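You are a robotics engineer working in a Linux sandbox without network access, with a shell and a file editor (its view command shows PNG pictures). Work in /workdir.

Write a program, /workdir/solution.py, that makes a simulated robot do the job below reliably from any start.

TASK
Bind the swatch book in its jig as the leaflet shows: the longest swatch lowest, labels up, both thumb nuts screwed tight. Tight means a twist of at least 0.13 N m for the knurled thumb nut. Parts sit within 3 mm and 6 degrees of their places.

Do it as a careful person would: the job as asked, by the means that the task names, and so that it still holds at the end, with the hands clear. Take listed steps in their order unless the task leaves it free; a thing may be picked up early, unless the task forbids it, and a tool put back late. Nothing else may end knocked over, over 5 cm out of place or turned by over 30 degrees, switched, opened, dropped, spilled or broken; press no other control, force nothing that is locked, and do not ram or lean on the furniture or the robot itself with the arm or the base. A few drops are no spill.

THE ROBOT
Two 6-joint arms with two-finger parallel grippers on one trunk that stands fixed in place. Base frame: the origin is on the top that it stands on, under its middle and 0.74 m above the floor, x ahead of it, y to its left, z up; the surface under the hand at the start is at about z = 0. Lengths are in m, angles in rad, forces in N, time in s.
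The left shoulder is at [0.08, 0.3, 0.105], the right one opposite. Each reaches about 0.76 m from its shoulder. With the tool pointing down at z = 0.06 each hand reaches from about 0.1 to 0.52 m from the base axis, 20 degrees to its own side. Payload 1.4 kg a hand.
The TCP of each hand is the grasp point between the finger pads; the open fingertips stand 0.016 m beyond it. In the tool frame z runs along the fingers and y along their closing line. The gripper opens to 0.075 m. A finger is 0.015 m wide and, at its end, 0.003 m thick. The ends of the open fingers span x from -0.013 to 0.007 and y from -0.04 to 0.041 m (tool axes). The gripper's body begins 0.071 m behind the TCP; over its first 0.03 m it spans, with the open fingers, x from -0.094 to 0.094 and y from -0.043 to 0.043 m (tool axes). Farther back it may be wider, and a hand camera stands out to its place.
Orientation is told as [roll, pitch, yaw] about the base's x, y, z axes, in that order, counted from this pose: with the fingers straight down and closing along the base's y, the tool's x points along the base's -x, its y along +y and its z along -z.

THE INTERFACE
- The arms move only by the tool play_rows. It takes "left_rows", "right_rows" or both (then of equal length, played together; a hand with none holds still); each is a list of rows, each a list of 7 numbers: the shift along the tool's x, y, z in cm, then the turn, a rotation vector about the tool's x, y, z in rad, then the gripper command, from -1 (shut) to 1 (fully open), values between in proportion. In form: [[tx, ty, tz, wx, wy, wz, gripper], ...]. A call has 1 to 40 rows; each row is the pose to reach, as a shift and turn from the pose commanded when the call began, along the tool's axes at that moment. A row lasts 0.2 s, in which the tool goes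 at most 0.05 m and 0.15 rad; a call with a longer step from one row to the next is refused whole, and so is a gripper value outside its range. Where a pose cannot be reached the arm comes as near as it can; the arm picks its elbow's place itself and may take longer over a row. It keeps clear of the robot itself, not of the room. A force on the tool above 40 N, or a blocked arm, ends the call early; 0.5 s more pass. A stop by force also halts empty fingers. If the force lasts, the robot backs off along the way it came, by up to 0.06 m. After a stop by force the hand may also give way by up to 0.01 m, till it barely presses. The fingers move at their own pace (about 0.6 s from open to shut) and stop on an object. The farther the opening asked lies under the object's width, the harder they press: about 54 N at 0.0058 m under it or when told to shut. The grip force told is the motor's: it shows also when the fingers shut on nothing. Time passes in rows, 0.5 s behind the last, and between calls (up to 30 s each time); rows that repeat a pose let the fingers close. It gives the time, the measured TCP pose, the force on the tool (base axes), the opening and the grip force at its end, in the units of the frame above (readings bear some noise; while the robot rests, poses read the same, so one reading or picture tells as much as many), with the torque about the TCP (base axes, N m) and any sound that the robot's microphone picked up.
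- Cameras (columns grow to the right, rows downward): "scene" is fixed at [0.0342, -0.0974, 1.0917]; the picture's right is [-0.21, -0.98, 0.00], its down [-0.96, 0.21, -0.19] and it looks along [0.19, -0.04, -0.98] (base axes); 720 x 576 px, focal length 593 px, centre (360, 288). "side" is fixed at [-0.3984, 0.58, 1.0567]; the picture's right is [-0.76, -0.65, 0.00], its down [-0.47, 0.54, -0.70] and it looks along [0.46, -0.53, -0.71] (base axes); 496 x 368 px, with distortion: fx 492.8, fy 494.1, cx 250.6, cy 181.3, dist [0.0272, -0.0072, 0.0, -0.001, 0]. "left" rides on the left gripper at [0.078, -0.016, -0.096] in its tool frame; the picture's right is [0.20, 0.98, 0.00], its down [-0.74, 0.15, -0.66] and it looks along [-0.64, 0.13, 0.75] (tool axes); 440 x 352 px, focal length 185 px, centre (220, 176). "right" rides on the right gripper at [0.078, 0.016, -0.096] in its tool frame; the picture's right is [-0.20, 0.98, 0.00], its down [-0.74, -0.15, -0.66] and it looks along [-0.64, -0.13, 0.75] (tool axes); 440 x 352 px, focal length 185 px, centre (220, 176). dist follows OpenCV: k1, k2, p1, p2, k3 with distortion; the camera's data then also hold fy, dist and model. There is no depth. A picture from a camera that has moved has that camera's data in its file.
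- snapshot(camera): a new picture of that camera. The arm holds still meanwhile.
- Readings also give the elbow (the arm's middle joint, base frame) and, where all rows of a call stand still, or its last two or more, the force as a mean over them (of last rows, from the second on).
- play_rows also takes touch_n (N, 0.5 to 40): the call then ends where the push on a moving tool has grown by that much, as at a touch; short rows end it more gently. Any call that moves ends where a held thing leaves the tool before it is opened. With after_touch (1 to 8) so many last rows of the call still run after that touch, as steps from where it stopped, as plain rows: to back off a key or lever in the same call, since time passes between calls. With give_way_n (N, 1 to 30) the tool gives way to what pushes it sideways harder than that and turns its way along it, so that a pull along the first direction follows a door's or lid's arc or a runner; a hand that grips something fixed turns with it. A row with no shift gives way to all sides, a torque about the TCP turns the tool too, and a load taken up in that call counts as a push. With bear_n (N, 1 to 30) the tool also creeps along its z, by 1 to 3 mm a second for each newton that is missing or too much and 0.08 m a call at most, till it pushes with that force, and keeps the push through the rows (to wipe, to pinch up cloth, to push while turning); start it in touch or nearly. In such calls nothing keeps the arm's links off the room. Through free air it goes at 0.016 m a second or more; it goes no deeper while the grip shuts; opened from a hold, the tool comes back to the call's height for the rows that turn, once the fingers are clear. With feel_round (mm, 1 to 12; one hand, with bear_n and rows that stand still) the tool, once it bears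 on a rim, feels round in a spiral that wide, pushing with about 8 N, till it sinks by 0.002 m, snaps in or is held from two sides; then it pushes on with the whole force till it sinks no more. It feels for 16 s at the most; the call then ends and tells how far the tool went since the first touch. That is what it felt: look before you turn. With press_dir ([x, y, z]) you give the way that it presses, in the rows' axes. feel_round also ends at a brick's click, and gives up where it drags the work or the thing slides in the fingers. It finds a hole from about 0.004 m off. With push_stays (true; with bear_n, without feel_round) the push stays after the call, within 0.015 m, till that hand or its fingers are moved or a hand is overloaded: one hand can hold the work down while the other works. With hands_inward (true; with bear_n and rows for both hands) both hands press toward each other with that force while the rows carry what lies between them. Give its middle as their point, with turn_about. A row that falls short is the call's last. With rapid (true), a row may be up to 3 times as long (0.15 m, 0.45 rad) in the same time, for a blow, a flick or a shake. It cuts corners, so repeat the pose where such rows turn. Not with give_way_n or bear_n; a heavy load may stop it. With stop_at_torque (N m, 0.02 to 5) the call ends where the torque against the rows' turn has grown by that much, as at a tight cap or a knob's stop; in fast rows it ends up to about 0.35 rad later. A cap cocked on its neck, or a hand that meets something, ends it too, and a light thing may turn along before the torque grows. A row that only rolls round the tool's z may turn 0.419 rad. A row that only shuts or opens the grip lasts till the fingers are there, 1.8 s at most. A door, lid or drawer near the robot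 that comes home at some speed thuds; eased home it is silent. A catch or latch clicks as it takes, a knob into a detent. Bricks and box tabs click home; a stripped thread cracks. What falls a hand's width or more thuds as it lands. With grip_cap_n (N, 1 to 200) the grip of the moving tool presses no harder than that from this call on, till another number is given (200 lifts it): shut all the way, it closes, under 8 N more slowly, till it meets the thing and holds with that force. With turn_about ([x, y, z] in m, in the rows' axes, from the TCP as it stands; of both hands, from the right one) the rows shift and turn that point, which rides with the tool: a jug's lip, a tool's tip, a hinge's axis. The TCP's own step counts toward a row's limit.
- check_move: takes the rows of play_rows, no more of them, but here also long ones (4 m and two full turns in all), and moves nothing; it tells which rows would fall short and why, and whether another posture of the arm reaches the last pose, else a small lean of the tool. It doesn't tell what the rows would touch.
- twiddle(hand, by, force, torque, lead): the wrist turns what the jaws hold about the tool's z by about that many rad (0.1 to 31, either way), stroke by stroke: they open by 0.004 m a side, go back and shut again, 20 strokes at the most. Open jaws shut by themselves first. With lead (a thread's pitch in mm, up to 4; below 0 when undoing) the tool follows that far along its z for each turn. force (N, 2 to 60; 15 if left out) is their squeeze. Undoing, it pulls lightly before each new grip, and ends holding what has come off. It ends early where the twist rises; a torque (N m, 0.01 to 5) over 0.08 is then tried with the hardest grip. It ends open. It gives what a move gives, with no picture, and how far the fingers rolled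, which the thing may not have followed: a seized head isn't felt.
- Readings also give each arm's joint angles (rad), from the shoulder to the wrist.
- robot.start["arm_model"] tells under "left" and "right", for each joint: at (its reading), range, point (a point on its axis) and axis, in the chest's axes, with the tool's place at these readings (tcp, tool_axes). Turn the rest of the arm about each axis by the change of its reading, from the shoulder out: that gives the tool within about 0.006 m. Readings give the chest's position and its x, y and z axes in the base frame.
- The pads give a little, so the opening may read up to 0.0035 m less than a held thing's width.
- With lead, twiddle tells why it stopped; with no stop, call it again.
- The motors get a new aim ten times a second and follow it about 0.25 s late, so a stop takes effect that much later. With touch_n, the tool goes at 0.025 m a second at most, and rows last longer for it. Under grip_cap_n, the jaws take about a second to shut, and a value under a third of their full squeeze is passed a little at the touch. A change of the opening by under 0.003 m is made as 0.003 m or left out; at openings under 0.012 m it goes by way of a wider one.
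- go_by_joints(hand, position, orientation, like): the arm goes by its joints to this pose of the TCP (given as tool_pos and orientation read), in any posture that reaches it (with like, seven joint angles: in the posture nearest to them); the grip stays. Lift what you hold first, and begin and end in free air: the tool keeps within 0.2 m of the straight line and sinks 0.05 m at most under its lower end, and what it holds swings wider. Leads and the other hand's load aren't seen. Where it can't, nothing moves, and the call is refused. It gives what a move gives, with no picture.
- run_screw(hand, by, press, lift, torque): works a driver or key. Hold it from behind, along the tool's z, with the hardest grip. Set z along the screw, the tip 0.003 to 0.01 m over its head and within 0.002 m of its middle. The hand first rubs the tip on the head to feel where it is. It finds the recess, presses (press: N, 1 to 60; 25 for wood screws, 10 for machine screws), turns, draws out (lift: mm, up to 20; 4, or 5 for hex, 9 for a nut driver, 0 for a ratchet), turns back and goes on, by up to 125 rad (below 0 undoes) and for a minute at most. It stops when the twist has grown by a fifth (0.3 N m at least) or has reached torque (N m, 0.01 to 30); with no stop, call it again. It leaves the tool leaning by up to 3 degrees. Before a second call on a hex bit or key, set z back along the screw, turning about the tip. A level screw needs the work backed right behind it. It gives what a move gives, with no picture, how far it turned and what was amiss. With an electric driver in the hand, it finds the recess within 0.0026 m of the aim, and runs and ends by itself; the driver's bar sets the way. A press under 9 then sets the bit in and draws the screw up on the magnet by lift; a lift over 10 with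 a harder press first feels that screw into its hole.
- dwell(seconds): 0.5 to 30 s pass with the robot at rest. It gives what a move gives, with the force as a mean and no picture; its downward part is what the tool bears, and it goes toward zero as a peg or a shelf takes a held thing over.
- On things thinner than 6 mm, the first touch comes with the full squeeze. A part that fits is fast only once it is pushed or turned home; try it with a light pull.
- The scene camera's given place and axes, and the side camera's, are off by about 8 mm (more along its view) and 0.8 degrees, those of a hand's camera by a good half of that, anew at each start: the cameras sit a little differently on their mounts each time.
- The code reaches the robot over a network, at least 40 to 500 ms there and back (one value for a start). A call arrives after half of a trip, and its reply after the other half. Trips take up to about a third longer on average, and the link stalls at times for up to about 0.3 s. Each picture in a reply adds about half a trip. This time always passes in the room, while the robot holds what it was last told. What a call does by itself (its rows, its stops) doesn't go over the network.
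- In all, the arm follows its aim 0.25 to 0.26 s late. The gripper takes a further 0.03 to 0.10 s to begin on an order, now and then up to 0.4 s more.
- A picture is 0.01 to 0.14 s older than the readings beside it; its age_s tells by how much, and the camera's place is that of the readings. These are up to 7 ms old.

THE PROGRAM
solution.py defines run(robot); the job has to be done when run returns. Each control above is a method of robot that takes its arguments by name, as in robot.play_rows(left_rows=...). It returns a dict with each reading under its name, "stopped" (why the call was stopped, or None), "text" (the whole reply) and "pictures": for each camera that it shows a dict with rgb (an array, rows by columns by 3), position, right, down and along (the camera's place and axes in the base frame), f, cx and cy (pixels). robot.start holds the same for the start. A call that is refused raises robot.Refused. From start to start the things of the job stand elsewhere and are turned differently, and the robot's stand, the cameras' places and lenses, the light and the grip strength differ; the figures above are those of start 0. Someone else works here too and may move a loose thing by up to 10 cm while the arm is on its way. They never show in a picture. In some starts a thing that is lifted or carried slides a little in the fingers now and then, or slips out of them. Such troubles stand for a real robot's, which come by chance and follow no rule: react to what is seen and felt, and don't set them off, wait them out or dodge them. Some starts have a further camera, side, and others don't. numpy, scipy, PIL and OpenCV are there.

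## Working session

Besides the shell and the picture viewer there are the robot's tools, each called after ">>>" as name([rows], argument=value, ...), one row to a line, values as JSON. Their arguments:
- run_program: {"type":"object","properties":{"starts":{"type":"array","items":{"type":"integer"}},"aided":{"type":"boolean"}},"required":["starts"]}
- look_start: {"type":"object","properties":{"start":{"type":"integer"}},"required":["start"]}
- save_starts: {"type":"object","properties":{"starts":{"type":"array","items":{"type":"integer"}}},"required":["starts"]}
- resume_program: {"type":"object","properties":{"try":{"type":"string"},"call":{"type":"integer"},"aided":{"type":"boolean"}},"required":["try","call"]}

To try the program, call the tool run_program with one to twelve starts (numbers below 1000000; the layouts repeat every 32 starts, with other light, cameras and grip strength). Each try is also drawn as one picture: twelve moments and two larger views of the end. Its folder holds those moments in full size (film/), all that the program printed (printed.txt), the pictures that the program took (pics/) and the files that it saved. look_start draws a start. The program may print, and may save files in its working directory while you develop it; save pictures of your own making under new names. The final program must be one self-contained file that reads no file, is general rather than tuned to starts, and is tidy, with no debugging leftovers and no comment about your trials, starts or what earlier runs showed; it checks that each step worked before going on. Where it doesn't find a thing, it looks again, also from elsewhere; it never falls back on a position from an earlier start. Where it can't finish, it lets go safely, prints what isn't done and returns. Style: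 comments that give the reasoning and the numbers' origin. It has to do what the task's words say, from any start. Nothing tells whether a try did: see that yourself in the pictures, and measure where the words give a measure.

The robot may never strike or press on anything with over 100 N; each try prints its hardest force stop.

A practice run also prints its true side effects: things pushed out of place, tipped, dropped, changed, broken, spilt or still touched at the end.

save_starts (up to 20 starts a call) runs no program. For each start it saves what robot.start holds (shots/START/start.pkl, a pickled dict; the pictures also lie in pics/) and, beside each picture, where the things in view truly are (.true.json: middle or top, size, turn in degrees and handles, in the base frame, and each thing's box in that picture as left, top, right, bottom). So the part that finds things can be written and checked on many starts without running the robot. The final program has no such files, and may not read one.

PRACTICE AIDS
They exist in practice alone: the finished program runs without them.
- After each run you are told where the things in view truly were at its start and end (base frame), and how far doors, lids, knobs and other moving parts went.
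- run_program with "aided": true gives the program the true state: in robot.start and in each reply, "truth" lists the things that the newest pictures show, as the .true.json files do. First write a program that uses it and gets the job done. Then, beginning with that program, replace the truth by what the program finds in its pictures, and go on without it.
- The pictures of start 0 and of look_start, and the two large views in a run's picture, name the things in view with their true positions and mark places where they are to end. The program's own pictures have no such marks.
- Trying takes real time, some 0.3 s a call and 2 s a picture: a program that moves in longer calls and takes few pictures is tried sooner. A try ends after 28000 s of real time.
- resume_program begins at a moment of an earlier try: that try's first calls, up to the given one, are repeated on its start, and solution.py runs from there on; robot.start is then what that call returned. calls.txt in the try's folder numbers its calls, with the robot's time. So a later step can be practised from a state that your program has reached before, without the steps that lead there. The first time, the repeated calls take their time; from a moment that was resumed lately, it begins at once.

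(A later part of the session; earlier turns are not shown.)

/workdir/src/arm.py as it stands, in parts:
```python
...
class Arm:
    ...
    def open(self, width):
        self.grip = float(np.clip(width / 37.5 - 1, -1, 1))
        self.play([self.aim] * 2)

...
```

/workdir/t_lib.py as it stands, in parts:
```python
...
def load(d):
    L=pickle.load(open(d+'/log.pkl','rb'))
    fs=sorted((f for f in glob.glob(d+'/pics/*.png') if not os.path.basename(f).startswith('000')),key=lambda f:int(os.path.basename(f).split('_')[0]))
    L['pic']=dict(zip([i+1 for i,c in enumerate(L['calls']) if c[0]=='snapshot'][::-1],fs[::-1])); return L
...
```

```bash
cd /workdir && sed -n 1,400p src/job.py
```

```text
# ---------------------------------------------------------------------------------------------- the job
CARRY_GRIP = 25
# The fingers slip on the knurl at 0.006 to 0.009 N m for each newton of grip, so the grip limits the twist: the light
# one can't force a thread that has started badly, and the firm one gives at least twice what the task asks.
LIGHT_GRIP, FIRM_GRIP, TIGHT = 12, 50, 0.13
# The thread's pitch, and how far the post's tip enters a nut before the thread takes.
PITCH, LEAD_IN = 1.0, 2.0
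PARKED = 2.35
DRAG = 50
# Holes and jig leave about 1 mm of play all round, so tries on a lattice of 1.5 mm miss no place. The nearest come
# first, and lengthwise ones before sideways ones, as that is where the camera errs most.
PECKS = sorted(((1.5 * i + 0.75 * (j % 2), 1.3 * j) for i in range(-3, 4) for j in range(-2, 3)),
               key=lambda peck: hypot(peck[0] - 0.1, 1.3 * peck[1] + 0.1))[:14]


Picking = namedtuple('Picking', 'cost arm grasp slant direct obstacle')


def grasps(part):
    """Poses of the tool in the part's frame, each with a cost: upright and between the holes is best."""
    for turn in part.turns:
        for pitch in np.radians((0, -10, 10, -20, 20, -30, 30) + ((-36, 36) if part.tip else (-42,))):
            R = rot_z(turn) @ rot_y(pitch) @ DOWN
            pad, lowest = R @ [0, 0, 12], (FINGER @ R.T)[:, 2].min()
            for rank, x in enumerate(part.grips):
                yield pose(R, (x - pad[0], -pad[1], -part.reach_below - lowest)), 4 * pitch ** 2 + 0.25 * rank


def slants(part, G):
    """The pads set a nut square to them, so the hand may come at it leaning sideways: these turns, each with a cost."""
    yield np.eye(4), 0
    for angle in (-0.2, 0.2) if part in NUTS else ():
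        middle = flat(0, 0, part.thick / 2)
        yield middle @ pose(rot(angle * np.cross(G[:3, 1], [0, 0, 1]))) @ inv(middle), 1.5


def stance(part, G):
    """How to set down a part that lies the wrong way up, so that it topples on to its usual footprint.

    It is None if the grasp G does not allow that, because the hand would meet the table."""
    points = np.vstack([at_height(part.rim, 0), at_height(part.rim, part.thick)])
    for axis in (G[:3, 1], -G[:3, 1]):
        R, way = rot(part.tip * axis), np.cross(axis, [0, 0, 1])
        foot = min(points @ R.T, key=lambda point: point[2])
        T = pose(R, way * ((points @ way).min() - foot @ way) - [0, 0, foot[2]])
        heights = apply(T @ G, np.vstack([MOTOR, gripper_points(opening_for(part))]))[:, 2]
        if heights.min() > 1 and heights[:len(BODY) + 1].min() > 12 and (way[0] > 0.9 or not isinstance(part, NutOnSide)):
            return T
    return None


UPRIGHT = next(grasps(NUTS[0]))[0]


def turn_of(tool):
    return yaw_of(tool @ pose(DOWN))


def strain(q):
    """A cost that grows as a joint nears the end of its range, and as the elbow straightens or folds: stretched out
    the arm moves in jerks, and folded its gripper comes near its own foot."""
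    return 4 * max(0.25 - margin(q), 0) + 6 * max(-0.72 - q[2], 0) + 4 * max(q[2] - 0.75, 0)


def opening_for(part):
    return min(part.widths[0] + 15, 75)


def holds(arm, part):
    # The pads give by up to 3.5 mm.
    return any(-4 < arm.opening - width < 2 for width in part.widths)


class Job:
    def __init__(self, robot):
        self.robot, self.belief = robot, Belief()
        self.arms = [Arm(robot, self.belief, name) for name in ('left', 'right')]
        self.overview, self.room, self.world = Overview(robot, self.belief), Room(self.belief), World(self.belief)
        self.table, self.failed, self.sweeps, self.tight = None, [], {}, []
        self.rehearsed, self.origin, self.fallen = (None, None), None, None
        self.turned, self.free_twists, self.hindered = 0.0, [], []

    # ------------------------------------------------------------------------------------------ getting about
    def shape(self, arm, part=None, in_hand=None):
        """Points on the gripper and on what it holds, in the tool's frame."""
        if part is None and arm.held:
            part, in_hand = arm.held, self.belief['held']
        if part is None:
            return gripper_points(arm.opening)
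        return np.vstack([gripper_points(opening_for(part)), apply(in_hand, at_height(part.rim[::4], 0))])

    def reach(self, arm, T):
        q = arm.solve(T)
        if margin(q) < 0.02:
            raise Trouble(f'the {arm.name} arm cannot take up the pose')
        return q

    def travel(self, arm, q):
        """Takes the arm over everything to a place above q; the other arm goes out of the way first."""
        for other in self.arms:
            if other is not arm:
                self.park(other)
        if arm.parked:
            arm.parked = False
            arm.anchor()
            arm.go(arm.tucked(arm.q[0]), 1.5)
            arm.go(self.tucked_near(arm, q), 1.5)
        shape = self.shape(arm)
        # The posts are the tallest thing within reach, till a nut sits on one.
        floor = JIG_TOP + POST_TOP + 6 + NUTS[0].thick * (STRIP in self.world.bound) + min(2.5 * arm.doubt(q), 30)
        start, end = (self.room.lifted(arm, at, shape, floor) for at in (arm.q, q))
        if np.abs(start - arm.q).max() > 0.01:
            arm.go(self.room.lifted(arm, arm.q, shape, self.room.gap(arm, arm.q, shape)[1] + 12), 0.5, True)
            arm.go(start)
        for stop in self.room.route(arm, start, end, shape, floor):
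            arm.go(stop, 1.0 if arm.held else 1.4)

    @staticmethod
    def tucked_near(arm, q):
        # Further inwards than 0.6 rad the tucked wrist would come near the camera's pole.
        return arm.tucked(arm.side * max(arm.side * q[0], -0.6))

    def park(self, arm, bearing=PARKED):
        """Swings the arm aside, out of the scene camera's view and the other arm's way."""
        if arm.parked == bearing:
            return
        if arm.parked or JIG.name not in self.belief.mean:
            arm.anchor()
            arm.go(arm.tucked(arm.q[0]), 1.5)
        else:
            self.travel(arm, self.tucked_near(arm, arm.q))
        arm.parked = True
        arm.go(arm.tucked(arm.side * bearing), 1.5)
        if bearing == PARKED:
            arm.go(arm.polar(arm.side * bearing, 380, 160, -0.2), 1.5)
        arm.parked = bearing

    def look_round(self, eye):
        """A view of the table in which the robot itself is left out."""
        view = eye.view()
        if JIG.name in self.belief.mean:
            for hull in robot_hulls(arm for arm in self.arms if arm is not eye):
                view.hide(inv(eye.camera()), hull)
        return view

    def survey(self, needed):
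        """Finds the parts whose places are unknown, or at least the needed one.

        The arms hide some of the table, and from any one place a part may glint white. So the arms shift for more
        looks, and their own cameras look too. In a second round even a poor likeness is worth a visit by the hand."""
        world = self.world
        for least_score, least_shown in ((0.58, 0.7), (0.42, 0.3)):
            for bearing in (PARKED, 1.5, 0.4, -0.6):
                for arm in self.arms:
                    self.park(arm, bearing)
                if JIG.name not in self.belief.mean and not world.find_jig(self.overview, self.overview.view(), least_score):
                    continue
                view = self.look_round(self.overview)
                if bearing == PARKED or self.table is None:
                    self.table = Table(view, self.overview.camera())
                    for part in SEARCH_ORDER:
                        if part not in world.lying + world.bound:
                            world.find_on_table(self.overview, view, part, part.name in self.belief.mean, 0.75, 0.58)
                for eye in [self.overview] + self.arms * (bearing != PARKED):
                    if needed not in world.lying:
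                        world.lose(needed)
                        seen = view if eye is self.overview else self.look_round(eye)
                        world.find_on_table(eye, seen, needed, True, least_shown, least_score)
                if needed in world.lying:
                    return
        raise Trouble(f'the {needed.name} is nowhere to be seen')

    # ------------------------------------------------------------------------------------------ planning
    def book(self):
        return self.world.where('book')

    def sweep(self, arm, nut):
        """The first and the last turn of the widest clockwise stroke that the hand can make about the nut's post."""
        if (arm, nut) not in self.sweeps:
            turns = np.arange(64) * -pi / 32
            qs = [arm.solve(self.book() @ flat(*self.world.post(nut), POST_TOP - 3, turn) @ UPRIGHT, 1) for turn in turns]
            free = [self.room.allows(arm, q, gripper_points(40), 0.07) for q in qs]
            runs = [(next(n for n in range(64) if not free[(k + n) % 64]), turns[k]) for k in range(64)]
            count, first = max(runs)
            self.sweeps[arm, nut] = first, first - max(count - 1, 0) * pi / 32
        return self.sweeps[arm, nut]

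    def span(self, arm, nut):
        first, last = self.sweep(arm, nut)
        return first - last

    def binding(self, arm, part, G):
        """The cost of binding the part from the grasp G, and its pose over the book; None if it can't be done.

        For a part that lies the wrong way up it is the cost of tipping it over."""
        if part.tip:
            T = stance(part, G)
            return None if T is None else (1 + 2 * (T @ G)[2, 2], T)
        if part in NUTS:
            if G[2, 2] > -cos(0.08) or self.span(arm, part) < 0.7:
                return None
            place = flat(*self.world.post(part), POST_TOP, self.sweep(arm, part)[0] - turn_of(G))
            return 0.4 * (4.2 - self.span(arm, part)), place
        # The domed pin begins to guide the board a little above the fences.
        place = flat(0, 0, FENCE + 1.2 if part is BOARD else POST_TOP)
        qs = [arm.solve(self.book() @ T @ G, 1) for T in (place, flat(0, 0, self.world.level()))]
        # With the elbow nearly straight the arm can't land a part to a millimetre: the other arm has to take it on.
        if all(self.room.allows(arm, q, self.shape(arm, part, inv(G))) for q in qs) and qs[0][2] > -0.78:
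            return max(map(strain, qs)), place
        return None

    def pickings(self, part):
        """The ways to pick the part up, best first. A direct one needs no second grasp on the way to the book."""
        options, lies, fingers = [], self.belief[part.name], gripper_points(opening_for(part))
        for arm in self.arms:
            spare = 0.06 + 0.4 * min(arm.unsure(), 0.15)
            for G, lean in grasps(part):
                for slant, cost in slants(part, G):
                    q = arm.solve(lies @ slant @ G, 1)
                    if margin(q) < spare or margin(above := arm.sunk(q, -35)) < 0.02:
                        continue
                    gap = min(self.room.gap(arm, at, fingers)[0] for at in (q, above))
                    if gap < 0:
                        continue
                    points = apply(lies @ slant @ G, fingers)
                    obstacle = self.world.in_the_way(part, points)
                    binding = self.binding(arm, part, G)
                    cost += lean + strain(q) + (lean + binding[0] if binding else 3 + 3 * bool(part.tip))
                    cost += 20 * bool(obstacle) + 5 * (obstacle is JIG) + 0.1 * bool(arm.parked)
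                    # A pose without the usual clearance is a last resort.
                    cost += (gap < CLEARANCE) * (22 - 0.3 * gap)
                    # Beside a part on the table the fingertips may land on a rest.
                    low = points[points[:, 2] < REST_TOP - 3]
                    cost += 3 * self.table.at(self.table.coloured, low).mean() if len(low) else 0
                    for other, r, before in self.failed:
                        cost += 1.5 * (other is arm) * np.exp(-(np.abs(q - r).max() / 0.3) ** 2)
                        cost += 1.5 * np.exp(-(min(np.linalg.norm(points[len(BODY)] - tip) for tip in before) / 10) ** 2)
                    options.append(Picking(cost, arm, G, slant, bool(binding), obstacle))
        return sorted(options, key=lambda option: option.cost)

    def free_spot(self, arm, part, G, standing):
        """A bare place on the table to set the part down in this stance, from which one of the arms can take it on."""
        after = part if part.tip and standing[2, 2] == 1 else part.upright
        ends = [(2 * cost + binding[0], other, H) for other in self.arms for H, cost in grasps(after)
                if (binding := self.binding(other, after, H))]
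        ends = sorted(ends, key=lambda end: end[0])[:24]
        hand = apply(standing @ G, gripper_points(opening_for(part)))
        body = hand[:len(BODY)]
        outline = at_height(np.vstack([part.rim[::2, :2], part.face, body[body[:, 2] < 25, :2]]), 0)
        middles, options = grid(np.arange(120, 520, 20), np.arange(-560, 561, 20)), []
        known = [(other, self.belief[other.name]) for other in self.world.lying + [JIG] if other != part]
        for yaw in np.arange(24) * pi / 12:
            points = (outline @ rot_z(yaw).T)[None] + at_height(middles, 0)[:, None]
            room = self.table.at(self.table.distance, points).min(1)
            for other, T in known:
                room[other.covers(T, points.reshape(-1, 3), 14).reshape(len(middles), -1).any(1)] = 0
            for middle, free in zip(middles[room > 12], room[room > 12]):
                T = flat(*middle, 0, yaw)
                q = arm.solve(T @ standing @ G, 0)
                if margin(q) > 0.08:
                    cost = strain(q) + (24 if part.tip else 8) / free + np.linalg.norm(middle - self.book()[:2, 3]) / 600
                    onward = [(end + strain(r), other, r) for end, other, H in ends if margin(r := other.solve(T @ H, 0)) > 0.08]
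                    options += [(cost + end, T, q, other, r) for end, other, r in onward]
        for _, T, q, other, r in sorted(options, key=lambda option: option[0])[:3000]:
            if (self.room.allows(arm, q, self.shape(arm, part, inv(G))) and self.room.allows(other, r, gripper_points(75), 0.13)
                    and not self.world.in_the_way(part, apply(T, hand))):
                return T
        return None

    # ------------------------------------------------------------------------------------------ fine moves
    def approach(self, arm, goal, frame, guides, gaps, look, tolerance):
        """Brings a frame that rides with the tool to gaps[-1] above its goal, so that the shoulder alone lands it there.

        The big joints stick and then jump by millimetres. So the wrist takes out the last error, and the landing
        is left to one joint while friction holds the other five."""
        def miss(q):
            lean = np.where(SHOULDER, 1, arm.lean)
            for _ in range(3):
                off = apply(inv(goal()) @ arm.tool(q, lean) @ frame(), guides) - guides
                q = arm.sunk(q, off[:, 2].mean())
            return off[:, :2].ravel()

        def step_to(gap):
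            arm.go(arm.sunk(self.reach(arm, goal() @ inv(frame())), -gap), 0.6)

        for gap in gaps:
            step_to(gap)
            look()
        for _ in range(3):
            moved_by = np.abs(miss(arm.q)).max()
            for _ in range(10):
                error, height = miss(arm.q), self.height(arm, goal(), frame())
                note('  trim', error, 'h', height)  # dev
                if height < gaps[-1] - 4.5:
                    self.sink(arm, goal(), frame(), -gaps[-1])
                    continue
                if np.abs(error).max() < tolerance:
                    break
                slope = np.array([miss(arm.q + 0.01 * way) - error for way in np.eye(6)[3:]]).T / 0.01
                step = np.linalg.solve(slope.T @ slope + 20 * np.eye(3), -slope.T @ error)
                if np.abs(step[:2]).max() > 0.025 or height > 2 * gaps[-1]:
                    step_to(gaps[-1])
                    continue
                wanted = np.abs(step) * np.abs(slope).max(0) > 0.45 * tolerance
                step += arm.backlash()[3:] * (np.sign(step) - arm.lean[3:])
                arm.nudge(np.r_[0, 0, 0, wanted * np.clip(step, -0.016, 0.016)])
            if moved_by < max(tolerance, 1.2):
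                break
            look()
        if np.abs(miss(arm.q)).max() > 4:
            raise Trouble(f'the {arm.name} arm does not come to rest where it should')

    @staticmethod
    def height(arm, goal, frame):
        return (inv(goal) @ arm.tool() @ frame)[2, 3]

    def sink(self, arm, goal, frame, depth):
        """Lowers the frame by the shoulder to depth under its goal; tells how far it fell short. The arm gives
        about 0.6 N a millimetre, so meeting something on the way is gentle."""
        drop = self.height(arm, goal, frame) + depth
        arm.go(arm.sunk(arm.q, drop), 0.3, drop > 0)
        return self.height(arm, goal, frame) + depth

    def straight(self, arm, T, pace):
        """Moves the tool along a straight line."""
        now = arm.tool()
        arm.go(self.reach(arm, T), pace, True, self.reach(arm, moved(now, difference(T, now) / 2)))

    # ------------------------------------------------------------------------------------------ handling
    def pick(self, part, way):
        arm, G, fingers = way.arm, way.slant @ way.grasp, gripper_points(opening_for(part))
        pad = flat(*(G @ [0, 0, 12, 1])[:2], 0)
        frame = inv(G) @ pad

        def goal():
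            return self.belief[part.name] @ pad

        def look():
            self.world.see_lying(arm, part)

        # Till this way of picking has worked, it counts as one that failed.
        T = self.belief[part.name] @ G
        self.failed.append((arm, self.reach(arm, T), apply(T, [tip[0] for tip in Fingers(opening_for(part)).both(FINGER)])))
        self.travel(arm, self.failed[-1][1])
        arm.open(opening_for(part))
        look()
        if self.world.in_the_way(part, apply(self.belief[part.name] @ G, fingers)):
            self.give_up(part, f'there is no room for the fingers beside the {part.name}')
        guides = np.zeros((1, 3)) if part in NUTS else at_height(HOLES, 0)
        self.approach(arm, goal, lambda: frame, guides, (part.thick + 28, part.thick + 8), look, 1.2)
        short = self.sink(arm, goal(), frame, 0)
        if short > 1:
            short = self.sink(arm, goal(), frame, short) - short
        note('  down, short', short)  # dev
        # A finger that has landed on a rest's low plate slides off it as the fingers close.
        if short > (4 if part in NUTS else 7):
            self.give_up(part, f'the fingers meet something beside the {part.name}')
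        arm.shut(CARRY_GRIP)
        note('  shut', arm.opening, arm.reply[arm.name + '_grasp_force'])  # dev
        if not holds(arm, part):
            arm.open(opening_for(part))
            self.give_up(part, f'the fingers missed the {part.name}')
        # The fingers centre the part and turn it square to them, but they leave its tilt as it is.
        held, square = inv(arm.tool()) @ self.belief[part.name] @ way.slant, way.grasp[:3, :3]
        turn = rotvec(held[:3, :3] @ square)
        held = pose(rot(turn - held[:3, 2] * (held[:3, 2] @ turn)) @ square.T, held[:3, 3] * [1, 0, 1])
        self.belief.restart('held', held, np.array([0.8, 0.4, 0.8, 0.008, 0.02, 0.01 * part.freedom[5]]))
        arm.held, self.origin = part, self.belief[part.name]
        self.world.lying.remove(part)
        self.hindered.clear()
        # The fingers hide much of a nut that they hold askew, and a part that is only moved aside needs no exact pose.
        if not self.world.see_held(arm, arm.view()) and way.direct and not part.tip:
            raise Trouble(f'the {part.name} is not to be seen in the fingers')

    def give_up(self, part, why):
        self.hindered.append(part)
        raise Trouble(why)

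    def drag(self, part):
        """Draws a part that the fingers can't get round towards the bare table, with their tips on its face."""
        self.survey(part)
        lies = self.belief[part.name]
        rim, normals = apply(lies, at_height(part.rim, 0)), at_height(part.rim[:, 2:], 0) @ lies[:3, :3].T
        bare = np.mean([self.table.at(self.table.distance, rim + out * normals) > 0 for out in (15, 25, 35)], axis=0)
        # Where all sides are alike, it goes towards the robot.
        way = (bare @ normals / len(rim) - 0.05 * lies[:3, 3] / np.linalg.norm(lies[:3, 3])) * [1, 1, 0]
        way *= DRAG / np.linalg.norm(way)
        spot = flat((part.x0 + part.x1) / 2, 0, part.thick)
        spot[:2, 3] += (way @ lies[:3, :2]) / DRAG * max(part.half - 14, 0)
        fingers, options = gripper_points(4), []
        for arm in self.arms:
            for G, cost in grasps(NUTS[0]):
                G = raised(G, NUTS[0].reach_below)
                T = flat(*(lies @ spot)[:3, 3]) @ G
                qs = [arm.solve(moved(T, np.r_[shift, 0, 0, 0]), 1) for shift in ([0, 0, 25], [0, 0, -8], way - [0, 0, 8])]
                if all(self.room.allows(arm, q, fingers) for q in qs) and not self.world.in_the_way(part, apply(T, fingers)):
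                    options.append((cost + max(map(strain, qs)), arm, G))
        if not options:
```

```bash
cd /workdir && sed -n 401,800p src/job.py; cat src/dev.py; cat t_lint.py
```

```text
            self.hindered.clear()
            self.world.miss(part)
            raise Trouble(f'the {part.name} is out of reach')
        _, arm, G = min(options, key=lambda option: option[0])
        note('DRAG', part.name, arm.name, way, level=0)  # dev

        def goal():
            return flat(*(self.belief[part.name] @ spot)[:3, 3])

        self.travel(arm, self.reach(arm, goal() @ G))
        arm.open(opening_for(part))
        self.world.see_lying(arm, part)
        arm.open(4)
        self.approach(arm, goal, lambda: inv(G), np.zeros((1, 3)), (20, 8), lambda: None, 2.5)
        self.sink(arm, goal(), inv(G), 8)
        before = arm.tool()
        arm.follow(np.array([self.reach(arm, moved(before, np.r_[share * way[:2], -8, 0, 0, 0])) for share in np.linspace(0, 1, 14)]))
        note('  dragged', difference(arm.tool(), before)[:3], arm.reply[arm.name + '_ft_force'])  # dev
        arm.go(arm.q, 1.0, True)
        self.world.miss(part)
        self.belief.mean[part.name] = moved(self.belief[part.name], np.r_[way, 0, 0, 0])
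        self.hindered.clear()
        self.failed.clear()
        self.survey(part.upright)

    def look_at_held(self, arm):
        view = arm.view()
        if not self.world.see_held(arm, view):
            raise Trouble(f'the {arm.held.name} is not to be seen in the fingers')
        return view

    def let_go(self, arm):
        """Eases the arm first, so that it does not spring when the part is free."""
        part, arm.held = arm.held, None
        self.fallen, self.belief.mean[part.name] = part, arm.tool() @ self.belief['held']
        self.world.lose(part)
        arm.go(arm.q, 1.0, True)
        arm.open(opening_for(part))

    def lay_down(self, arm, spot, standing):
        part = arm.held
        self.travel(arm, self.reach(arm, spot @ standing @ inv(self.belief['held'])))
        self.world.see_held(arm, arm.view())
        frame = self.belief['held'] @ inv(standing)
        q = self.reach(arm, spot @ inv(frame))
        gap = 6 + min(2.5 * arm.doubt(q), 15)
        arm.go(arm.sunk(q, -gap), 0.6)
        for depth in np.arange(4 - gap, gap + 8, 4):
            if self.sink(arm, spot, frame, depth) > 3.5:
                break
        T = arm.tool() @ frame
        note('  laid', T[:3, 3], 'depth', depth)  # dev
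        self.let_go(arm)
        self.belief.restart(part.name, pose(spot[:3, :3], (*T[:2, 3], spot[2, 3])), sigmas(0.7 * gap, 0.5, 0.005, 0.06) * part.freedom)
        self.fallen = None
        # A part that has toppled has to be found anew.
        if standing[2, 2] == 1:
            self.world.lying.append(part if part.tip else part.upright)
            if spot[2, 3] == 0 and not part.tip:
                self.world.strays.remove(part)

    # ------------------------------------------------------------------------------------------ onto the posts
    def look_at_book(self, arm, T):
        """A held part hides the posts. So the empty hand measures them from the pose in which it will bring the part."""
        arm.go(arm.sunk(self.reach(arm, self.book() @ T), -8), 0.6)
        self.rehearsed = arm, T
        return arm.view()

    def look_from_above(self, arm, T):
        self.travel(arm, self.reach(arm, self.book() @ T))
        arm.open(75)
        return arm.view()

    def rehearse(self, arm, T):
        if self.rehearsed[0] is not arm or np.abs(difference(T, self.rehearsed[1]) / sigmas(8, 8, 0.05, 0.1)).max() > 1:
            self.world.see_book(arm, self.look_from_above(arm, T))
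            self.world.see_book(arm, self.look_at_book(arm, T))

    def over_book(self, arm, place, gap):
        def look():
            self.world.see_book(arm, self.look_at_held(arm))

        self.approach(arm, lambda: self.book() @ place, lambda: self.belief['held'], arm.held.guides, (gap,), look, 0.35)

    def in_book(self, arm):
        """The held part's pose in the book's frame."""
        return inv(self.book()) @ arm.tool() @ self.belief['held']

    def release_height(self):
        """The held part's height when the fingertips are 1 mm over the book. It drops the last 2 or 3 mm."""
        return self.world.level() + max(-apply(inv(self.belief['held']), FINGER)[:, 2].min(), 0) + 1

    def enter(self, arm, place):
        """Gets the held part over the posts' tips, or the board into the jig. Where it lands on top, it tries beside."""
        def inside():
            x, y, z = apply(self.in_book(arm), arm.held.guides).mean(0) - apply(place, arm.held.guides).mean(0)
            note('  enter', *peck, 'depth', -z, 'at', difference(self.in_book(arm), place) * [1, 1, 1, 100, 100, 100], 'F', arm.reply[arm.name + '_ft_force'])  # dev
            # A card pressed on the tips reads up to 3 mm deep, and the board with one end on a fence up to 4 mm.
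            # But nothing gets deeper than to where the fingertips land.
            return -z > min(4.7, place[2, 3] - self.release_height()) and hypot(x, y) < 6

        gap = 8 if arm.held is BOARD else 6.5
        self.travel(arm, self.reach(arm, self.book() @ place @ inv(self.belief['held'])))
        for peck in PECKS:
            # As the hand bears down, its wrist gives way by half a millimetre.
            self.over_book(arm, flat(peck[0] + 0.5, peck[1], 0) @ place, gap)
            for push in (7, 10.5):
                self.sink(arm, self.book() @ place, self.belief['held'], push)
                if arm.held is BOARD or not inside():
                    arm.shake()
                if inside():
                    break
            self.look_at_held(arm)
            # It may still creep in while the picture is taken.
            arm.play([arm.aim])
            if inside():
                return
            note('MISS', arm.held.name, *peck, level=0)  # dev
            self.sink(arm, self.book() @ place, self.belief['held'], -gap)
        raise Trouble(f'the {arm.held.name} does not go in')

    def put_in(self, arm, place):
        part = arm.held
        self.enter(arm, place)
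        held, end = self.belief['held'], self.release_height()
        self.straight(arm, self.book() @ flat(0, 0, end) @ inv(held), 0.4)
        note('PUT', part.name, difference(self.in_book(arm), flat(0, 0, end)) * [1, 1, 1, 100, 100, 100], level=0)  # dev
        self.let_go(arm)
        self.straight(arm, raised(arm.tool(), 12), 0.5)
        if not self.accept(arm, self.look_at_book(arm, place @ inv(held)), part):
            raise Trouble(f'the {part.name} is not to be seen in its place')

    def accept(self, arm, view, part):
        """Counts the part as bound if the hand sees it in its place."""
        if not self.world.see_in_place(arm, view, part):
            return False
        self.world.bound.append(part)
        self.fallen = None
        # Each part that goes on may shift the board within the jig's play.
        self.belief.restart('book', BOOK_IN_JIG, sigmas(0.6, 0.1, 0.0005, 0.004))
        self.world.see_book(arm, view)
        return True

    # ------------------------------------------------------------------------------------------ the nuts
    def swing(self, arm, nut, T, back=False, pitch=0.0):
        """Readings that take the tool from T round the nut's post to the end of its stroke, or back to its start."""
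        first, last = self.sweep(arm, nut)
        axis, middle = self.book() @ flat(*self.world.post(nut), 0), (first + last) / 2
        angle = (first if back else last) - middle - wrap(turn_of(inv(axis) @ T) - middle)
        return np.array([self.reach(arm, axis @ flat(0, 0, pitch * turn / (2 * pi), turn) @ inv(axis) @ T)
                         for turn in np.linspace(0, angle, int(abs(angle) / 0.1) + 4)])

    def stroke(self, arm, nut):
        """Turns the gripped nut through one stroke, bearing on it by 4 mm; tells the twist at three halts.

        The tool lies 44 mm beside the wrist's axis, so all six joints take part."""
        path, twists = self.swing(arm, nut, raised(arm.tool(), -4), pitch=PITCH), []
        for rows in np.array_split(np.arange(len(path) - 1), 3):
            arm.follow(path[rows[0]:rows[-1] + 2])
            twists.append(arm.reply[arm.name + '_wrist_torque'][2])
        self.turned += max(self.span(arm, nut), 0.5)
        note('  stroke', twists, arm.opening, arm.reply[arm.name + '_grasp_force'], (inv(self.book() @ flat(*self.world.post(nut), 0)) @ arm.tool() @ inv(UPRIGHT))[:3, 3])  # dev
        return twists

    def start_nut(self, arm, place):
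        """Sets the nut on its post and turns it till the thread has taken.

        The tip enters it by only 2 mm, about as much as heights err by. So the nut first touches the tip with its
        rim, and then has to come to rest lower than that."""
        def set_down(x, y):
            self.over_book(arm, flat(x, y, 0) @ place, 6.5)
            self.sink(arm, self.book() @ place, self.belief['held'], 7)

        def resting():
            self.look_at_held(arm)
            arm.play([arm.aim])
            return arm.q, arm.lean, inv(self.belief[arm.mount]) @ self.belief['held']

        def height(q, lean, seen):
            return (arm.tool(q, lean) @ self.belief[arm.mount] @ seen)[2, 3]

        nut, tool = arm.held, place @ inv(self.belief['held'])
        self.travel(arm, self.reach(arm, self.book() @ tool))
        set_down(*6.5 * tool[:2, 1])
        on_top = resting()
        note('  on top', difference(self.in_book(arm), place)[:3])  # dev
        for peck in PECKS:
            self.sink(arm, self.book() @ place, self.belief['held'], -6.5)
            set_down(*peck)
            note('  set', difference(self.in_book(arm), place)[:3])  # dev
            arm.shake()
            depth = height(*on_top) - height(*resting())
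            note('PUT' if depth > 0.75 else 'MISS', nut.name, *peck, depth, difference(self.in_book(arm), place)[:3], level=0)  # dev
            if depth > 0.75 and hypot(*difference(self.in_book(arm), place)[:2]) < 5:
                arm.shut(LIGHT_GRIP)
                self.turned = 0.0
                self.free_twists = self.stroke(arm, nut)
                self.let_go(arm)
                self.world.bound.append(nut)
                self.fallen = None
                return
        self.sink(arm, self.book() @ place, self.belief['held'], -6.5)
        raise Trouble(f'the {nut.name} does not go on its post')

    def round_nut(self, arm, nut, end):
        """The tool's pose round the nut at the start (0) or the end (1) of a stroke.

        While the nut is high the fingertips keep further off the strip, but they would still hold it if it were down."""
        height = self.world.level() + 0.5 + 3 * max(1 - self.run_down(), 0)
        return self.book() @ flat(*self.world.post(nut), height, self.sweep(arm, nut)[end]) @ UPRIGHT

    def run_down(self):
        """How far the nut has been turned, as a share of what brings it down on the strip."""
        return self.turned / (2 * pi) * PITCH / (POST_TOP - LEAD_IN - self.world.level())

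    def grip_on_post(self, nut, force):
        """Takes a new grip at the start of a stroke; gives the arm, or None if the fingers find no nut there."""
        arm = max(self.arms, key=lambda arm: self.span(arm, nut) - 1.5 * bool(arm.parked))
        if np.abs(difference(arm.tool(), self.round_nut(arm, nut, 1)) / sigmas(8, 10, 0.2, 0.4)).max() > 1:
            self.world.see_book(arm, self.look_from_above(arm, inv(self.book()) @ self.round_nut(arm, nut, 1)))
            arm.open(opening_for(nut) + 3)
            self.straight(arm, self.round_nut(arm, nut, 1), 0.5)
        arm.follow(self.swing(arm, nut, self.round_nut(arm, nut, 1), back=True))
        self.world.see_book(arm, arm.view())
        for _ in range(3):
            if np.abs(difference(arm.tool(), self.round_nut(arm, nut, 0))[:3]).max() > 1.5:
                arm.go(self.reach(arm, self.round_nut(arm, nut, 0)), 0.6)
        arm.shut(force)
        return arm if holds(arm, nut) else None

    def tighten(self, nut):
        """Runs the nut down with a light grip, then turns on with a firm one till the twist is there twice in a row."""
        arm, twists = None, [0, 0]
        while self.run_down() < 3:
            firm = self.run_down() > 0.85
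            arm = self.grip_on_post(nut, FIRM_GRIP if firm else LIGHT_GRIP)
            if arm is None:
                break
            readings = self.stroke(arm, nut)
            # What the wrist reads while the nut runs free is its own friction.
            if firm:
                twists.append(max(readings) - np.median(self.free_twists))
            else:
                self.free_twists += readings
            note('TURN', nut.name, 'turned', self.turned, 'firm', firm, 'twist', max(readings) - np.median(self.free_twists), level=0)  # dev
            arm.go(arm.q, 1.0, True)
            arm.open(opening_for(nut) + 3)
            # The readings scatter by 0.04 N m, so a twist nearer the mark has to be there more often.
            if min(twists[-2:]) > TIGHT + 0.08 or min(twists[-5:]) > TIGHT + 0.03:
                self.tight.append(nut)
                return
        self.world.bound.remove(nut)
        self.fallen = nut if arm is None else None
        raise Trouble(f'the {nut.name} is not on its thread')

    # ------------------------------------------------------------------------------------------ the steps
    def advance(self, wanted):
        """One pick and place towards binding a part: it goes into the book or nearer, or something goes aside."""
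        world, self.sweeps = self.world, {}
        if wanted in world.bound:
            return self.tighten(wanted)
        if wanted not in world.lying and wanted is self.fallen and self.came_home(wanted):
            return None
        # A part whose place is unknown may lie in the jig or on the wanted one.
        for part in [wanted] + world.strays:
            if part not in world.lying + world.bound:
                self.survey(part)
        part = world.as_it_lies(world.lies_on(wanted) or world.lies_on(JIG) or wanted)
        if part is STRIP and part in self.hindered:
            part = STRIP.by_ends()
        options = self.pickings(part)
        if options and options[0].obstacle in world.lying:
            part = options[0].obstacle
            options = self.pickings(part)
        if not options or self.hindered.count(part) >= (1 if options[0].obstacle else 2) + (part == STRIP):
            return self.drag(part)
        if part is not wanted or not options[0].direct:
            return self.put_aside(part, options)
        arm, G = options[0].arm, options[0].grasp
        note('PICK', part.name, arm.name, 'cost', options[0][0], 'G', G[0, 3], np.degrees(asin(-G[0, 2])), 'flip', G[0, 0] > 0, level=0)  # dev
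        place = self.binding(arm, part, G)[1]
        if part in NUTS:
            # Looks from both ends of the stroke teach the wrist's errors, which would make the hand wobble.
            self.rehearse(arm, flat(*place[:3, 3], self.sweep(arm, part)[1]) @ UPRIGHT)
            self.sweeps = {}
            place = flat(*place[:3, 3], self.sweep(arm, part)[0] - turn_of(G))
        self.rehearse(arm, place @ G)
        self.pick(part, options[0])
        return (self.start_nut if part in NUTS else self.put_in)(arm, place)

    def came_home(self, part):
        """What has left the hand over the book may have come to its place all the same. For a nut the fingers feel."""
        arm, T = self.rehearsed
        if part not in NUTS:
            return arm is not None and self.accept(arm, self.look_from_above(arm, T), part)
        if self.grip_on_post(part, LIGHT_GRIP):
            self.world.bound.append(part)
            self.turned = 0.0
        self.empty_hands()
        return part in self.world.bound

    def put_aside(self, part, options):
        """Lays the part down on the bare table. If it lies the wrong way up and the grasp allows, it is tipped over."""
        self.survey(part)
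        for way in options[:8]:
            standing = stance(part, way.grasp) if part.tip and way.direct else np.eye(4)
            if (spot := self.free_spot(way.arm, part, way.grasp, standing)) is not None:
                G = way.grasp; note('PICK', part.name, way.arm.name, 'cost', way.cost, 'G', G[0, 3], np.degrees(acos(-G[2, 2])), 'slant', way.slant[2, 2] < 1, 'tip', standing[2, 2] < 1, 'spot', np.r_[spot[:2, 3], yaw_of(spot)], level=0)  # dev
                self.pick(part, way)
                self.lay_down(way.arm, spot, standing)
                self.failed.clear()
                return
        self.give_up(part, f'there is no room to lay down the {part.name}')

    def empty_hands(self):
        """After a trouble, a part that is still held and not yet on the posts goes back to where it came from."""
        for arm in self.arms:
            with suppress(Trouble):
                if arm.held:
                    arm.shut(CARRY_GRIP)
                    x, y, z = self.in_book(arm)[:3, 3] - [*(self.world.post(arm.held) if arm.held in NUTS else (0, 0)), 0]
                    if holds(arm, arm.held) and (hypot(x, y) > 5 or z > (FENCE if arm.held is BOARD else POST_TOP)):
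                        self.lay_down(arm, self.origin, np.eye(4))
            with suppress(Trouble):
                if arm.held:
                    self.let_go(arm)
                elif arm.grip < -0.9:
                    arm.open(arm.opening + 15)

    def prepare(self):
        for arm in self.arms:
            # At the start the hand looks at the table, which sets its camera's white balance.
            View(self.robot.start['pictures'][arm.name], arm.greys)
        for arm in self.arms:
            self.park(arm)
            arm.find_fingers()

    def done(self, part):
        return part in (self.tight if part in NUTS else self.world.bound)

    def work(self):
        """Does the steps in the leaflet's order; returns the last trouble if one can't be done."""
        for part in [BOARD] + STACK + NUTS:
            if not self.done(part): checkpoint(self, part)  # dev
            troubles = []
            for _ in range(40):
                if self.done(part) or len(troubles) == 20:
                    break
                try:
                    self.advance(part)
                except Trouble as trouble:
                    note('TROUBLE', trouble, level=0)  # dev
                    troubles.append(trouble)
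                    self.empty_hands()
                    checkpoint(self, f't{len(CALLS)}')  # dev
            if not self.done(part):
                return troubles[-1] if troubles else f'the {part.name} cannot be brought to the book'
            self.failed.clear()
        return None


def run(robot):
    job = Job(robot)
    with suppress(Trouble):
        job.prepare()
    trouble = job.work()
    for arm in job.arms:
        with suppress(Trouble):
            job.park(arm)
    if trouble:
        left = ', '.join(part.name for part in [BOARD] + STACK + NUTS if not job.done(part))
        print(f'Not finished, because {trouble}. Still to be bound or tightened: {left}.')
    else:
        print('The book is bound, and both thumb nuts are tight.')


# dev hooks
import pickle, time, traceback, zlib
NOTES, VIEWS, CALLS, STATES = [], [], [], {}
def fmt(x):
    if isinstance(x, (np.ndarray, list, tuple)): return '[' + ' '.join(fmt(v) for v in np.ravel(x)) + ']'
    if isinstance(x, (float, np.floating)): return f'{x:.2f}' if abs(x) < 2 else f'{x:.1f}'
    return str(x)
def note(*a, level=1):
    NOTES.append((level, len(CALLS), ' '.join(map(fmt, a))))
def keep_view(view):
    VIEWS.append((len(CALLS), view.trace))
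ALL = [BOARD] + STACK + NUTS
def pack(x, job):
    if isinstance(x, Part): return ('#part', (ALL.index(x), 0 if x is x.upright else 1 if isinstance(x, NutOnSide) else 2))
    if isinstance(x, Table): return ('#table', x.__dict__)
    if isinstance(x, Arm): return ('#arm', job.arms.index(x))
    if isinstance(x, (list, tuple, set)): return type(x)(pack(v, job) for v in x)
    if isinstance(x, dict): return {k: pack(v, job) for k, v in x.items() if k not in ('robot', 'belief', 'room', 'world', 'arms', 'overview', 'pictures', 'truth', 'sweeps')}
    return x
def unpack(x, job):
    if isinstance(x, tuple) and len(x) == 2 and isinstance(x[0], str) and x[0] == '#table':
        t = Table.__new__(Table); t.__dict__.update(x[1]); return t
    if isinstance(x, tuple) and len(x) == 2 and isinstance(x[0], str) and x[0] == '#part' and isinstance(x[1], tuple):
        part = ALL[x[1][0]]; return (lambda: part, lambda: NutOnSide(part), part.face_down)[x[1][1]]()
    if isinstance(x, tuple) and len(x) == 2 and isinstance(x[0], str) and x[0][0] == '#': return (ALL if x[0] == '#part' else job.arms)[x[1]]
    if isinstance(x, (list, tuple, set)): return type(x)(unpack(v, job) for v in x)
    if isinstance(x, dict): return {k: unpack(v, job) for k, v in x.items()}
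    return x
BASE = [0]
def checkpoint(job, part):
    STATES[ALL.index(part) if isinstance(part, Part) else part] = (BASE[0] + len(CALLS), zlib.compress(pickle.dumps([pack(o.__dict__, job) for o in (job, job.belief, job.world, *job.arms)])))
def restore(robot, blob):
    state = pickle.loads(zlib.decompress(blob)); robot.start = state[3]['reply']; job = Job(robot)
    for o, d in zip((job, job.belief, job.world, *job.arms), state): o.__dict__.update(unpack(d, job))
    return job
class Recorder:
    def __init__(s, robot): s.r = robot; s.start = robot.start; s.Refused = robot.Refused
    def __getattr__(s, name):
        def call(**kw):
            try: reply = getattr(s.r, name)(**kw)
            except s.r.Refused as e:
                CALLS.append((name, kw, {'refused': str(e)})); raise
            CALLS.append((name, kw, {k: ({c: {a: b for a, b in p.items() if a != 'rgb'} for c, p in v.items()} if k == 'pictures' else v) for k, v in reply.items()}))
            return reply
        return call
real_run = run
def run(robot):
    try: real_run(Recorder(robot))
    except Exception:
        note('CRASH', traceback.format_exc()[-700:], level=0)
    finally:
        start = {k: v for k, v in robot.start.items() if k != 'pictures'}
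        pickle.dump(dict(start=start, calls=CALLS, states=STATES, notes=NOTES, views=[(n, [(t[0].__class__.__name__,) + t[1:] for t in tr]) for n, tr in VIEWS]), open('log.pkl', 'wb'))
        open('notes.txt', 'w').write('\n'.join(f'{l} {n} {t}' for l, n, t in NOTES) + '\n')
        print('calls', len(CALLS), 'troubles', sum(t.startswith('TROUBLE') for _, _, t in NOTES), [t[-150:] for _, _, t in NOTES if t.startswith('CRASH')])
import ast,build,collections,re
s=build.source(False); t=ast.parse(s)
loads=collections.Counter(); stores={}
for n in ast.walk(t):
    if isinstance(n,ast.Name): (loads.update([n.id]) if isinstance(n.ctx,ast.Load) else stores.setdefault(n.id,n.lineno))
    elif isinstance(n,ast.Attribute): (loads.update([n.attr]) if isinstance(n.ctx,ast.Load) else stores.setdefault(n.attr,n.lineno))
    elif isinstance(n,(ast.FunctionDef,ast.ClassDef)): stores.setdefault(n.name,n.lineno)
    elif isinstance(n,(ast.Import,ast.ImportFrom)):
        for a in n.names: stores.setdefault(a.asname or a.name,n.lineno)
print('unused',[(k,v) for k,v in stores.items() if not loads[k] and not k.startswith('_')])
for f in ast.walk(t):
    if isinstance(f,ast.FunctionDef):
        L={n.id for n in ast.walk(f) if isinstance(n,ast.Name) and isinstance(n.ctx,ast.Load)}
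        S={n.id for n in ast.walk(f) if isinstance(n,ast.Name) and isinstance(n.ctx,ast.Store)}|{a.arg for a in f.args.args}
        u=S-L-{'_','self'}
        if u: print('local unused',f.name,f.lineno,u)
import builtins
undefined={k for n in ast.walk(t) if isinstance(n,ast.Name) and (k:=n.id) not in stores and not hasattr(builtins,k)}-{a.arg for n in ast.walk(t) if isinstance(n,ast.arguments) for a in n.args+n.kwonlyargs+[x for x in (n.vararg,n.kwarg) if x]}
print('undefined',undefined)
ls=s.splitlines(); print(len(ls),'lines; over 120:',sum(len(l)>120 for l in ls),'max',max(map(len,ls)))
print('no docstring:',[f.name for f in ast.walk(t) if isinstance(f,(ast.FunctionDef,ast.ClassDef)) and not ast.get_docstring(f) and f.end_lineno-f.lineno>7 and f.name!='__init__'])
```

```bash
cd /workdir && cp -r src src_pre_tidy && python t_lint.py && for f in base view parts belief arm room eyes job; do awk -v f=$f 'length($0)>120 && $0 !~ /# dev$/ {print f":"NR": ("length($0)") "$0}' src/$f.py; done; python - <<'E'
import pickle
s=pickle.load(open('shots/0/start.pkl','rb'))
import pprint; pprint.pprint(s['arm_model']['left'],width=200)
E
```

```text
unused [('run', 2246), ('PIN_TOP', 255)]
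local unused find_near 1138 {'scores'}
local unused probes 338 {'poses'}
local unused outline 532 {'eye'}
undefined {'refusal'}
2258 lines; over 120: 51 max 135
no docstring: ['Header', 'Strip', 'Board', 'Nut', 'Job', 'run', 'outline', 'outline', '_slope', 'read', 'find_jig', 'see_lying', 'pick', 'lay_down', 'put_in']
view:32: (129)         self.tints, self.glare = (tint(rgb / np.median(greys, axis=0)) for rgb in (cv2.GaussianBlur(self.rgb, (0, 0), 0.6), 255))
view:72: (130)             self.maps['busy'] = ((cv2.dilate(self.tints, window) - cv2.erode(self.tints, window)).max(2) > 0.2).astype(np.float32)
view:124: (130)     return pose(Rotation.from_matrix(np.array([right, np.cross(along, right), along]).T).as_matrix(), (78.2, -16.2 * side, -96.5))
parts:69: (122)         """The card on its face. It is taken by one end and stood on the other; it topples from 3 degrees past upright."""
parts:93: (126)         return [at_height(xy, self.thick) for xy in (rim[:, :2] - gap * rim[:, 2:], rim[:, :2] + gap * rim[:, 2:], self.face)]
parts:101: (121)         # Seen at a slant a hole is a lens between its near upper and its far lower rim; the lens's corners are left out.
parts:176: (126)         return [self.corners()] + [np.array([(x + dx, y + dy, z) for dx, dy in grid((-3, 3), (-3, 3)) for z in (0, POST_TOP)])
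parts:239: (130)         ends = [(self.x1 - 0.7) * end * np.eye(3)[0] + self.half * radial[knurl != (end * sight[0] > self.x1)] for end in (1, -1)]
parts:241: (122)         lines = np.array([(x, self.half * cos(a), self.half * sin(a)) for a in angles for x in np.linspace(-4.5, 4.5, 5)])
parts:243: (129)         return points, np.vstack([np.cross([1, 0, 0], np.vstack(ends)) / self.half, np.tile([1, 0, 0], (len(lines), 1))]), points
parts:331: (121)         beside = [contrast(spot, seen(at_height(part.spots + way, part.thick))[0]) for way in ([-7, 0], [0, -6], [0, 6])]
parts:354: (121)         steps = rng.normal(size=(len(poses), tries, 6)) * spread * 0.8 ** k * rng.uniform(0.2, 1, (len(poses), tries, 1))
parts:444: (121)         self.T, self.H, self.g = T, H[:6, :6] - np.outer(H[6, :6], H[6, :6]) / H[6, 6], g[:6] - H[6, :6] * g[6] / H[6, 6]
arm:130: (123)                     raise Trouble(f'the {self.name} arm was stopped: {reply["stopped"] or "it fell far short of its aim"}')
arm:162: (125)             band[end] += (0.7 if came[joint] * way[joint] > 0.0015 else 1.0) * (np.clip(lag[joint], -0.05, 0.05) - band[end])
arm:187: (134)         self.play([rest] + [rest + np.r_[0, 0, 0, size * (cos(a), sin(a), cos(1.5 * a))] for a in np.arange(1, 13) * pi / 3] + [rest])
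arm:193: (122)         size = 8 * max(np.linalg.norm(steps[:, :3], axis=1).max() / 30, np.linalg.norm(steps[:, 3:], axis=1).max() / 0.09)
room:33: (121)         hulls += [at_height(grid((-42, 42), (-104, 104)), 0) + joints[0], apply(arm.tool(), gripper_points(arm.opening))]
room:56: (131)         gaps = [np.minimum(np.maximum(over, np.abs(across) - LEAFLET.half), wall) - radius, np.hypot(*both[:, :2].T) - radius - 45]
room:73: (121)         """q raised till the shape is above the floor: straight up while there is room for that, then by the shoulder."""
room:79: (125)             free = margin(higher) > min(margin(q), 0.08) - 1e-3 and self.gap(arm, higher, shape)[0] > min(gap, CLEARANCE) - 1
room:100: (130)             vias = [a + (b - a) * np.clip(share + wide * rng.normal(0, 0.5, 6), 0, 1) for share in ([0.5], [0.2, 0.8])[tries % 2]]
eyes:48: (123)     """How much darker the word on a swatch's label is than the margins 3.5 mm to either side; None if it can't be read."""
eyes:59: (129)     middle, ring = (lookup(view.tints, view.pixel(apply(face, at_height(circle_rim(0, 0, r, 12), 0))))[:, 0] for r in (0.8, 5.5))
eyes:76: (128)         here, there = (word(view, part, U) if part.pale else ink(view, part, U, *part.print) for U in (T, T @ part.end_for_end))
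eyes:127: (122)                 view.hide(book @ flat(*self.post(nut), self.level()), nut.corners(POST_TOP - self.level() + nut.thick), 1)
eyes:130: (123)         """Leaves out what could be taken for a loose nut: the posts, their nuts and the book's orange and yellow steps."""
eyes:149: (121)         """The book's and the leaflet's poses are kept in the jig's frame, so that they follow when that is corrected."""
eyes:179: (123)                            for x, y in grid(range(140, 260, 10), range(-120, 121, 10)) for yaw in np.arange(-3, 4) * 0.03])
eyes:208: (123)             # Bright metal looks like many things, so the strip is first sought on the rest that it shares with the header.
eyes:238: (131)                 if other > 0.55 and not self.missed_at(part, U) and not part.covers(T, apply(U, at_height(part.face, 0)), 0).any():
eyes:249: (127)         self.belief.restart(part.name, flat(*place[:2], level.z, yaw), sigmas(40, level.sigma, level.tilt, 0.3) * part.freedom)
eyes:267: (127)         return b.covers(B, apply(A, at_height(a.rim, 0)), room).any() or a.covers(A, apply(B, at_height(b.rim, 0)), room).any()
job:49: (122)         if heights.min() > 1 and heights[:len(BODY) + 1].min() > 12 and (way[0] > 0.9 or not isinstance(part, NutOnSide)):
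job:158: (125)                 if JIG.name not in self.belief.mean and not world.find_jig(self.overview, self.overview.view(), least_score):
job:183: (122)             qs = [arm.solve(self.book() @ flat(*self.world.post(nut), POST_TOP - 3, turn) @ UPRIGHT, 1) for turn in turns]
job:239: (121)                         cost += 1.5 * np.exp(-(min(np.linalg.norm(points[len(BODY)] - tip) for tip in before) / 10) ** 2)
job:263: (121)                     cost = strain(q) + (24 if part.tip else 8) / free + np.linalg.norm(middle - self.book()[:2, 3]) / 600
job:264: (129)                     onward = [(end + strain(r), other, r) for end, other, H in ends if margin(r := other.solve(T @ H, 0)) > 0.08]
job:267: (128)             if (self.room.allows(arm, q, self.shape(arm, part, inv(G))) and self.room.allows(other, r, gripper_points(75), 0.13)
job:274: (121)         """Brings a frame that rides with the tool to gaps[-1] above its goal, so that the shoulder alone lands it there.
job:345: (124)         self.failed.append((arm, self.reach(arm, T), apply(T, [tip[0] for tip in Fingers(opening_for(part)).both(FINGER)])))
job:397: (123)                 qs = [arm.solve(moved(T, np.r_[shift, 0, 0, 0]), 1) for shift in ([0, 0, 25], [0, 0, -8], way - [0, 0, 8])]
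job:398: (125)                 if all(self.room.allows(arm, q, fingers) for q in qs) and not self.world.in_the_way(part, apply(T, fingers)):
job:417: (134)         arm.follow(np.array([self.reach(arm, moved(before, np.r_[share * way[:2], -8, 0, 0, 0])) for share in np.linspace(0, 1, 14)]))
job:454: (135)         self.belief.restart(part.name, pose(spot[:3, :3], (*T[:2, 3], spot[2, 3])), sigmas(0.7 * gap, 0.5, 0.005, 0.06) * part.freedom)
job:464: (121)         """A held part hides the posts. So the empty hand measures them from the pose in which it will bring the part."""
job:483: (121)         self.approach(arm, lambda: self.book() @ place, lambda: self.belief['held'], arm.held.guides, (gap,), look, 0.35)
job:494: (121)         """Gets the held part over the posts' tips, or the board into the jig. Where it lands on top, it tries beside."""
job:608: (121)         While the nut is high the fingertips keep further off the strip, but they would still hold it if it were down."""
job:721: (122)                     x, y, z = self.in_book(arm)[:3, 3] - [*(self.world.post(arm.held) if arm.held in NUTS else (0, 0)), 0]
{'at': [0.01134, 0.43214, 0.0, 1.3357, 1.37323, 1.5495, 0.01606],
 'axis': [[0.0, 0.0, -1.0], [0.0113, 0.9999, 0.0], [0.0, 0.0, 0.0], [0.0113, 0.9999, 0.0], [0.0113, 0.9999, 0.0], [0.9999, -0.0113, 0.0004], [-0.0002, 0.0212, 0.9998]],
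 'point': [[0.06, 0.3, -0.0409], [0.08, 0.2997, 0.0], [0.08, 0.2997, 0.0], [0.1906, 0.2985, 0.2398], [0.4426, 0.2957, 0.2506], [0.4821, 0.2952, 0.1766], [0.4426, 0.2949, 0.1413]],
 'range': [[-2.58309, 3.01942], [-1.53589, 2.05949], [0.0, 0.0], [0.03491, 3.05433], [-1.53589, 1.53589], [0.03491, 3.10669], [-2.05949, 2.05949]],
 'slides': [False, False, False, False, False, False, False],
 'tcp': [0.3986, 0.2919, 0.0104],
 'tool_axes': [[-1.0, -0.0048, -0.0001], [-0.0048, 0.9998, -0.0212], [0.0002, -0.0212, -0.9998]]}
```

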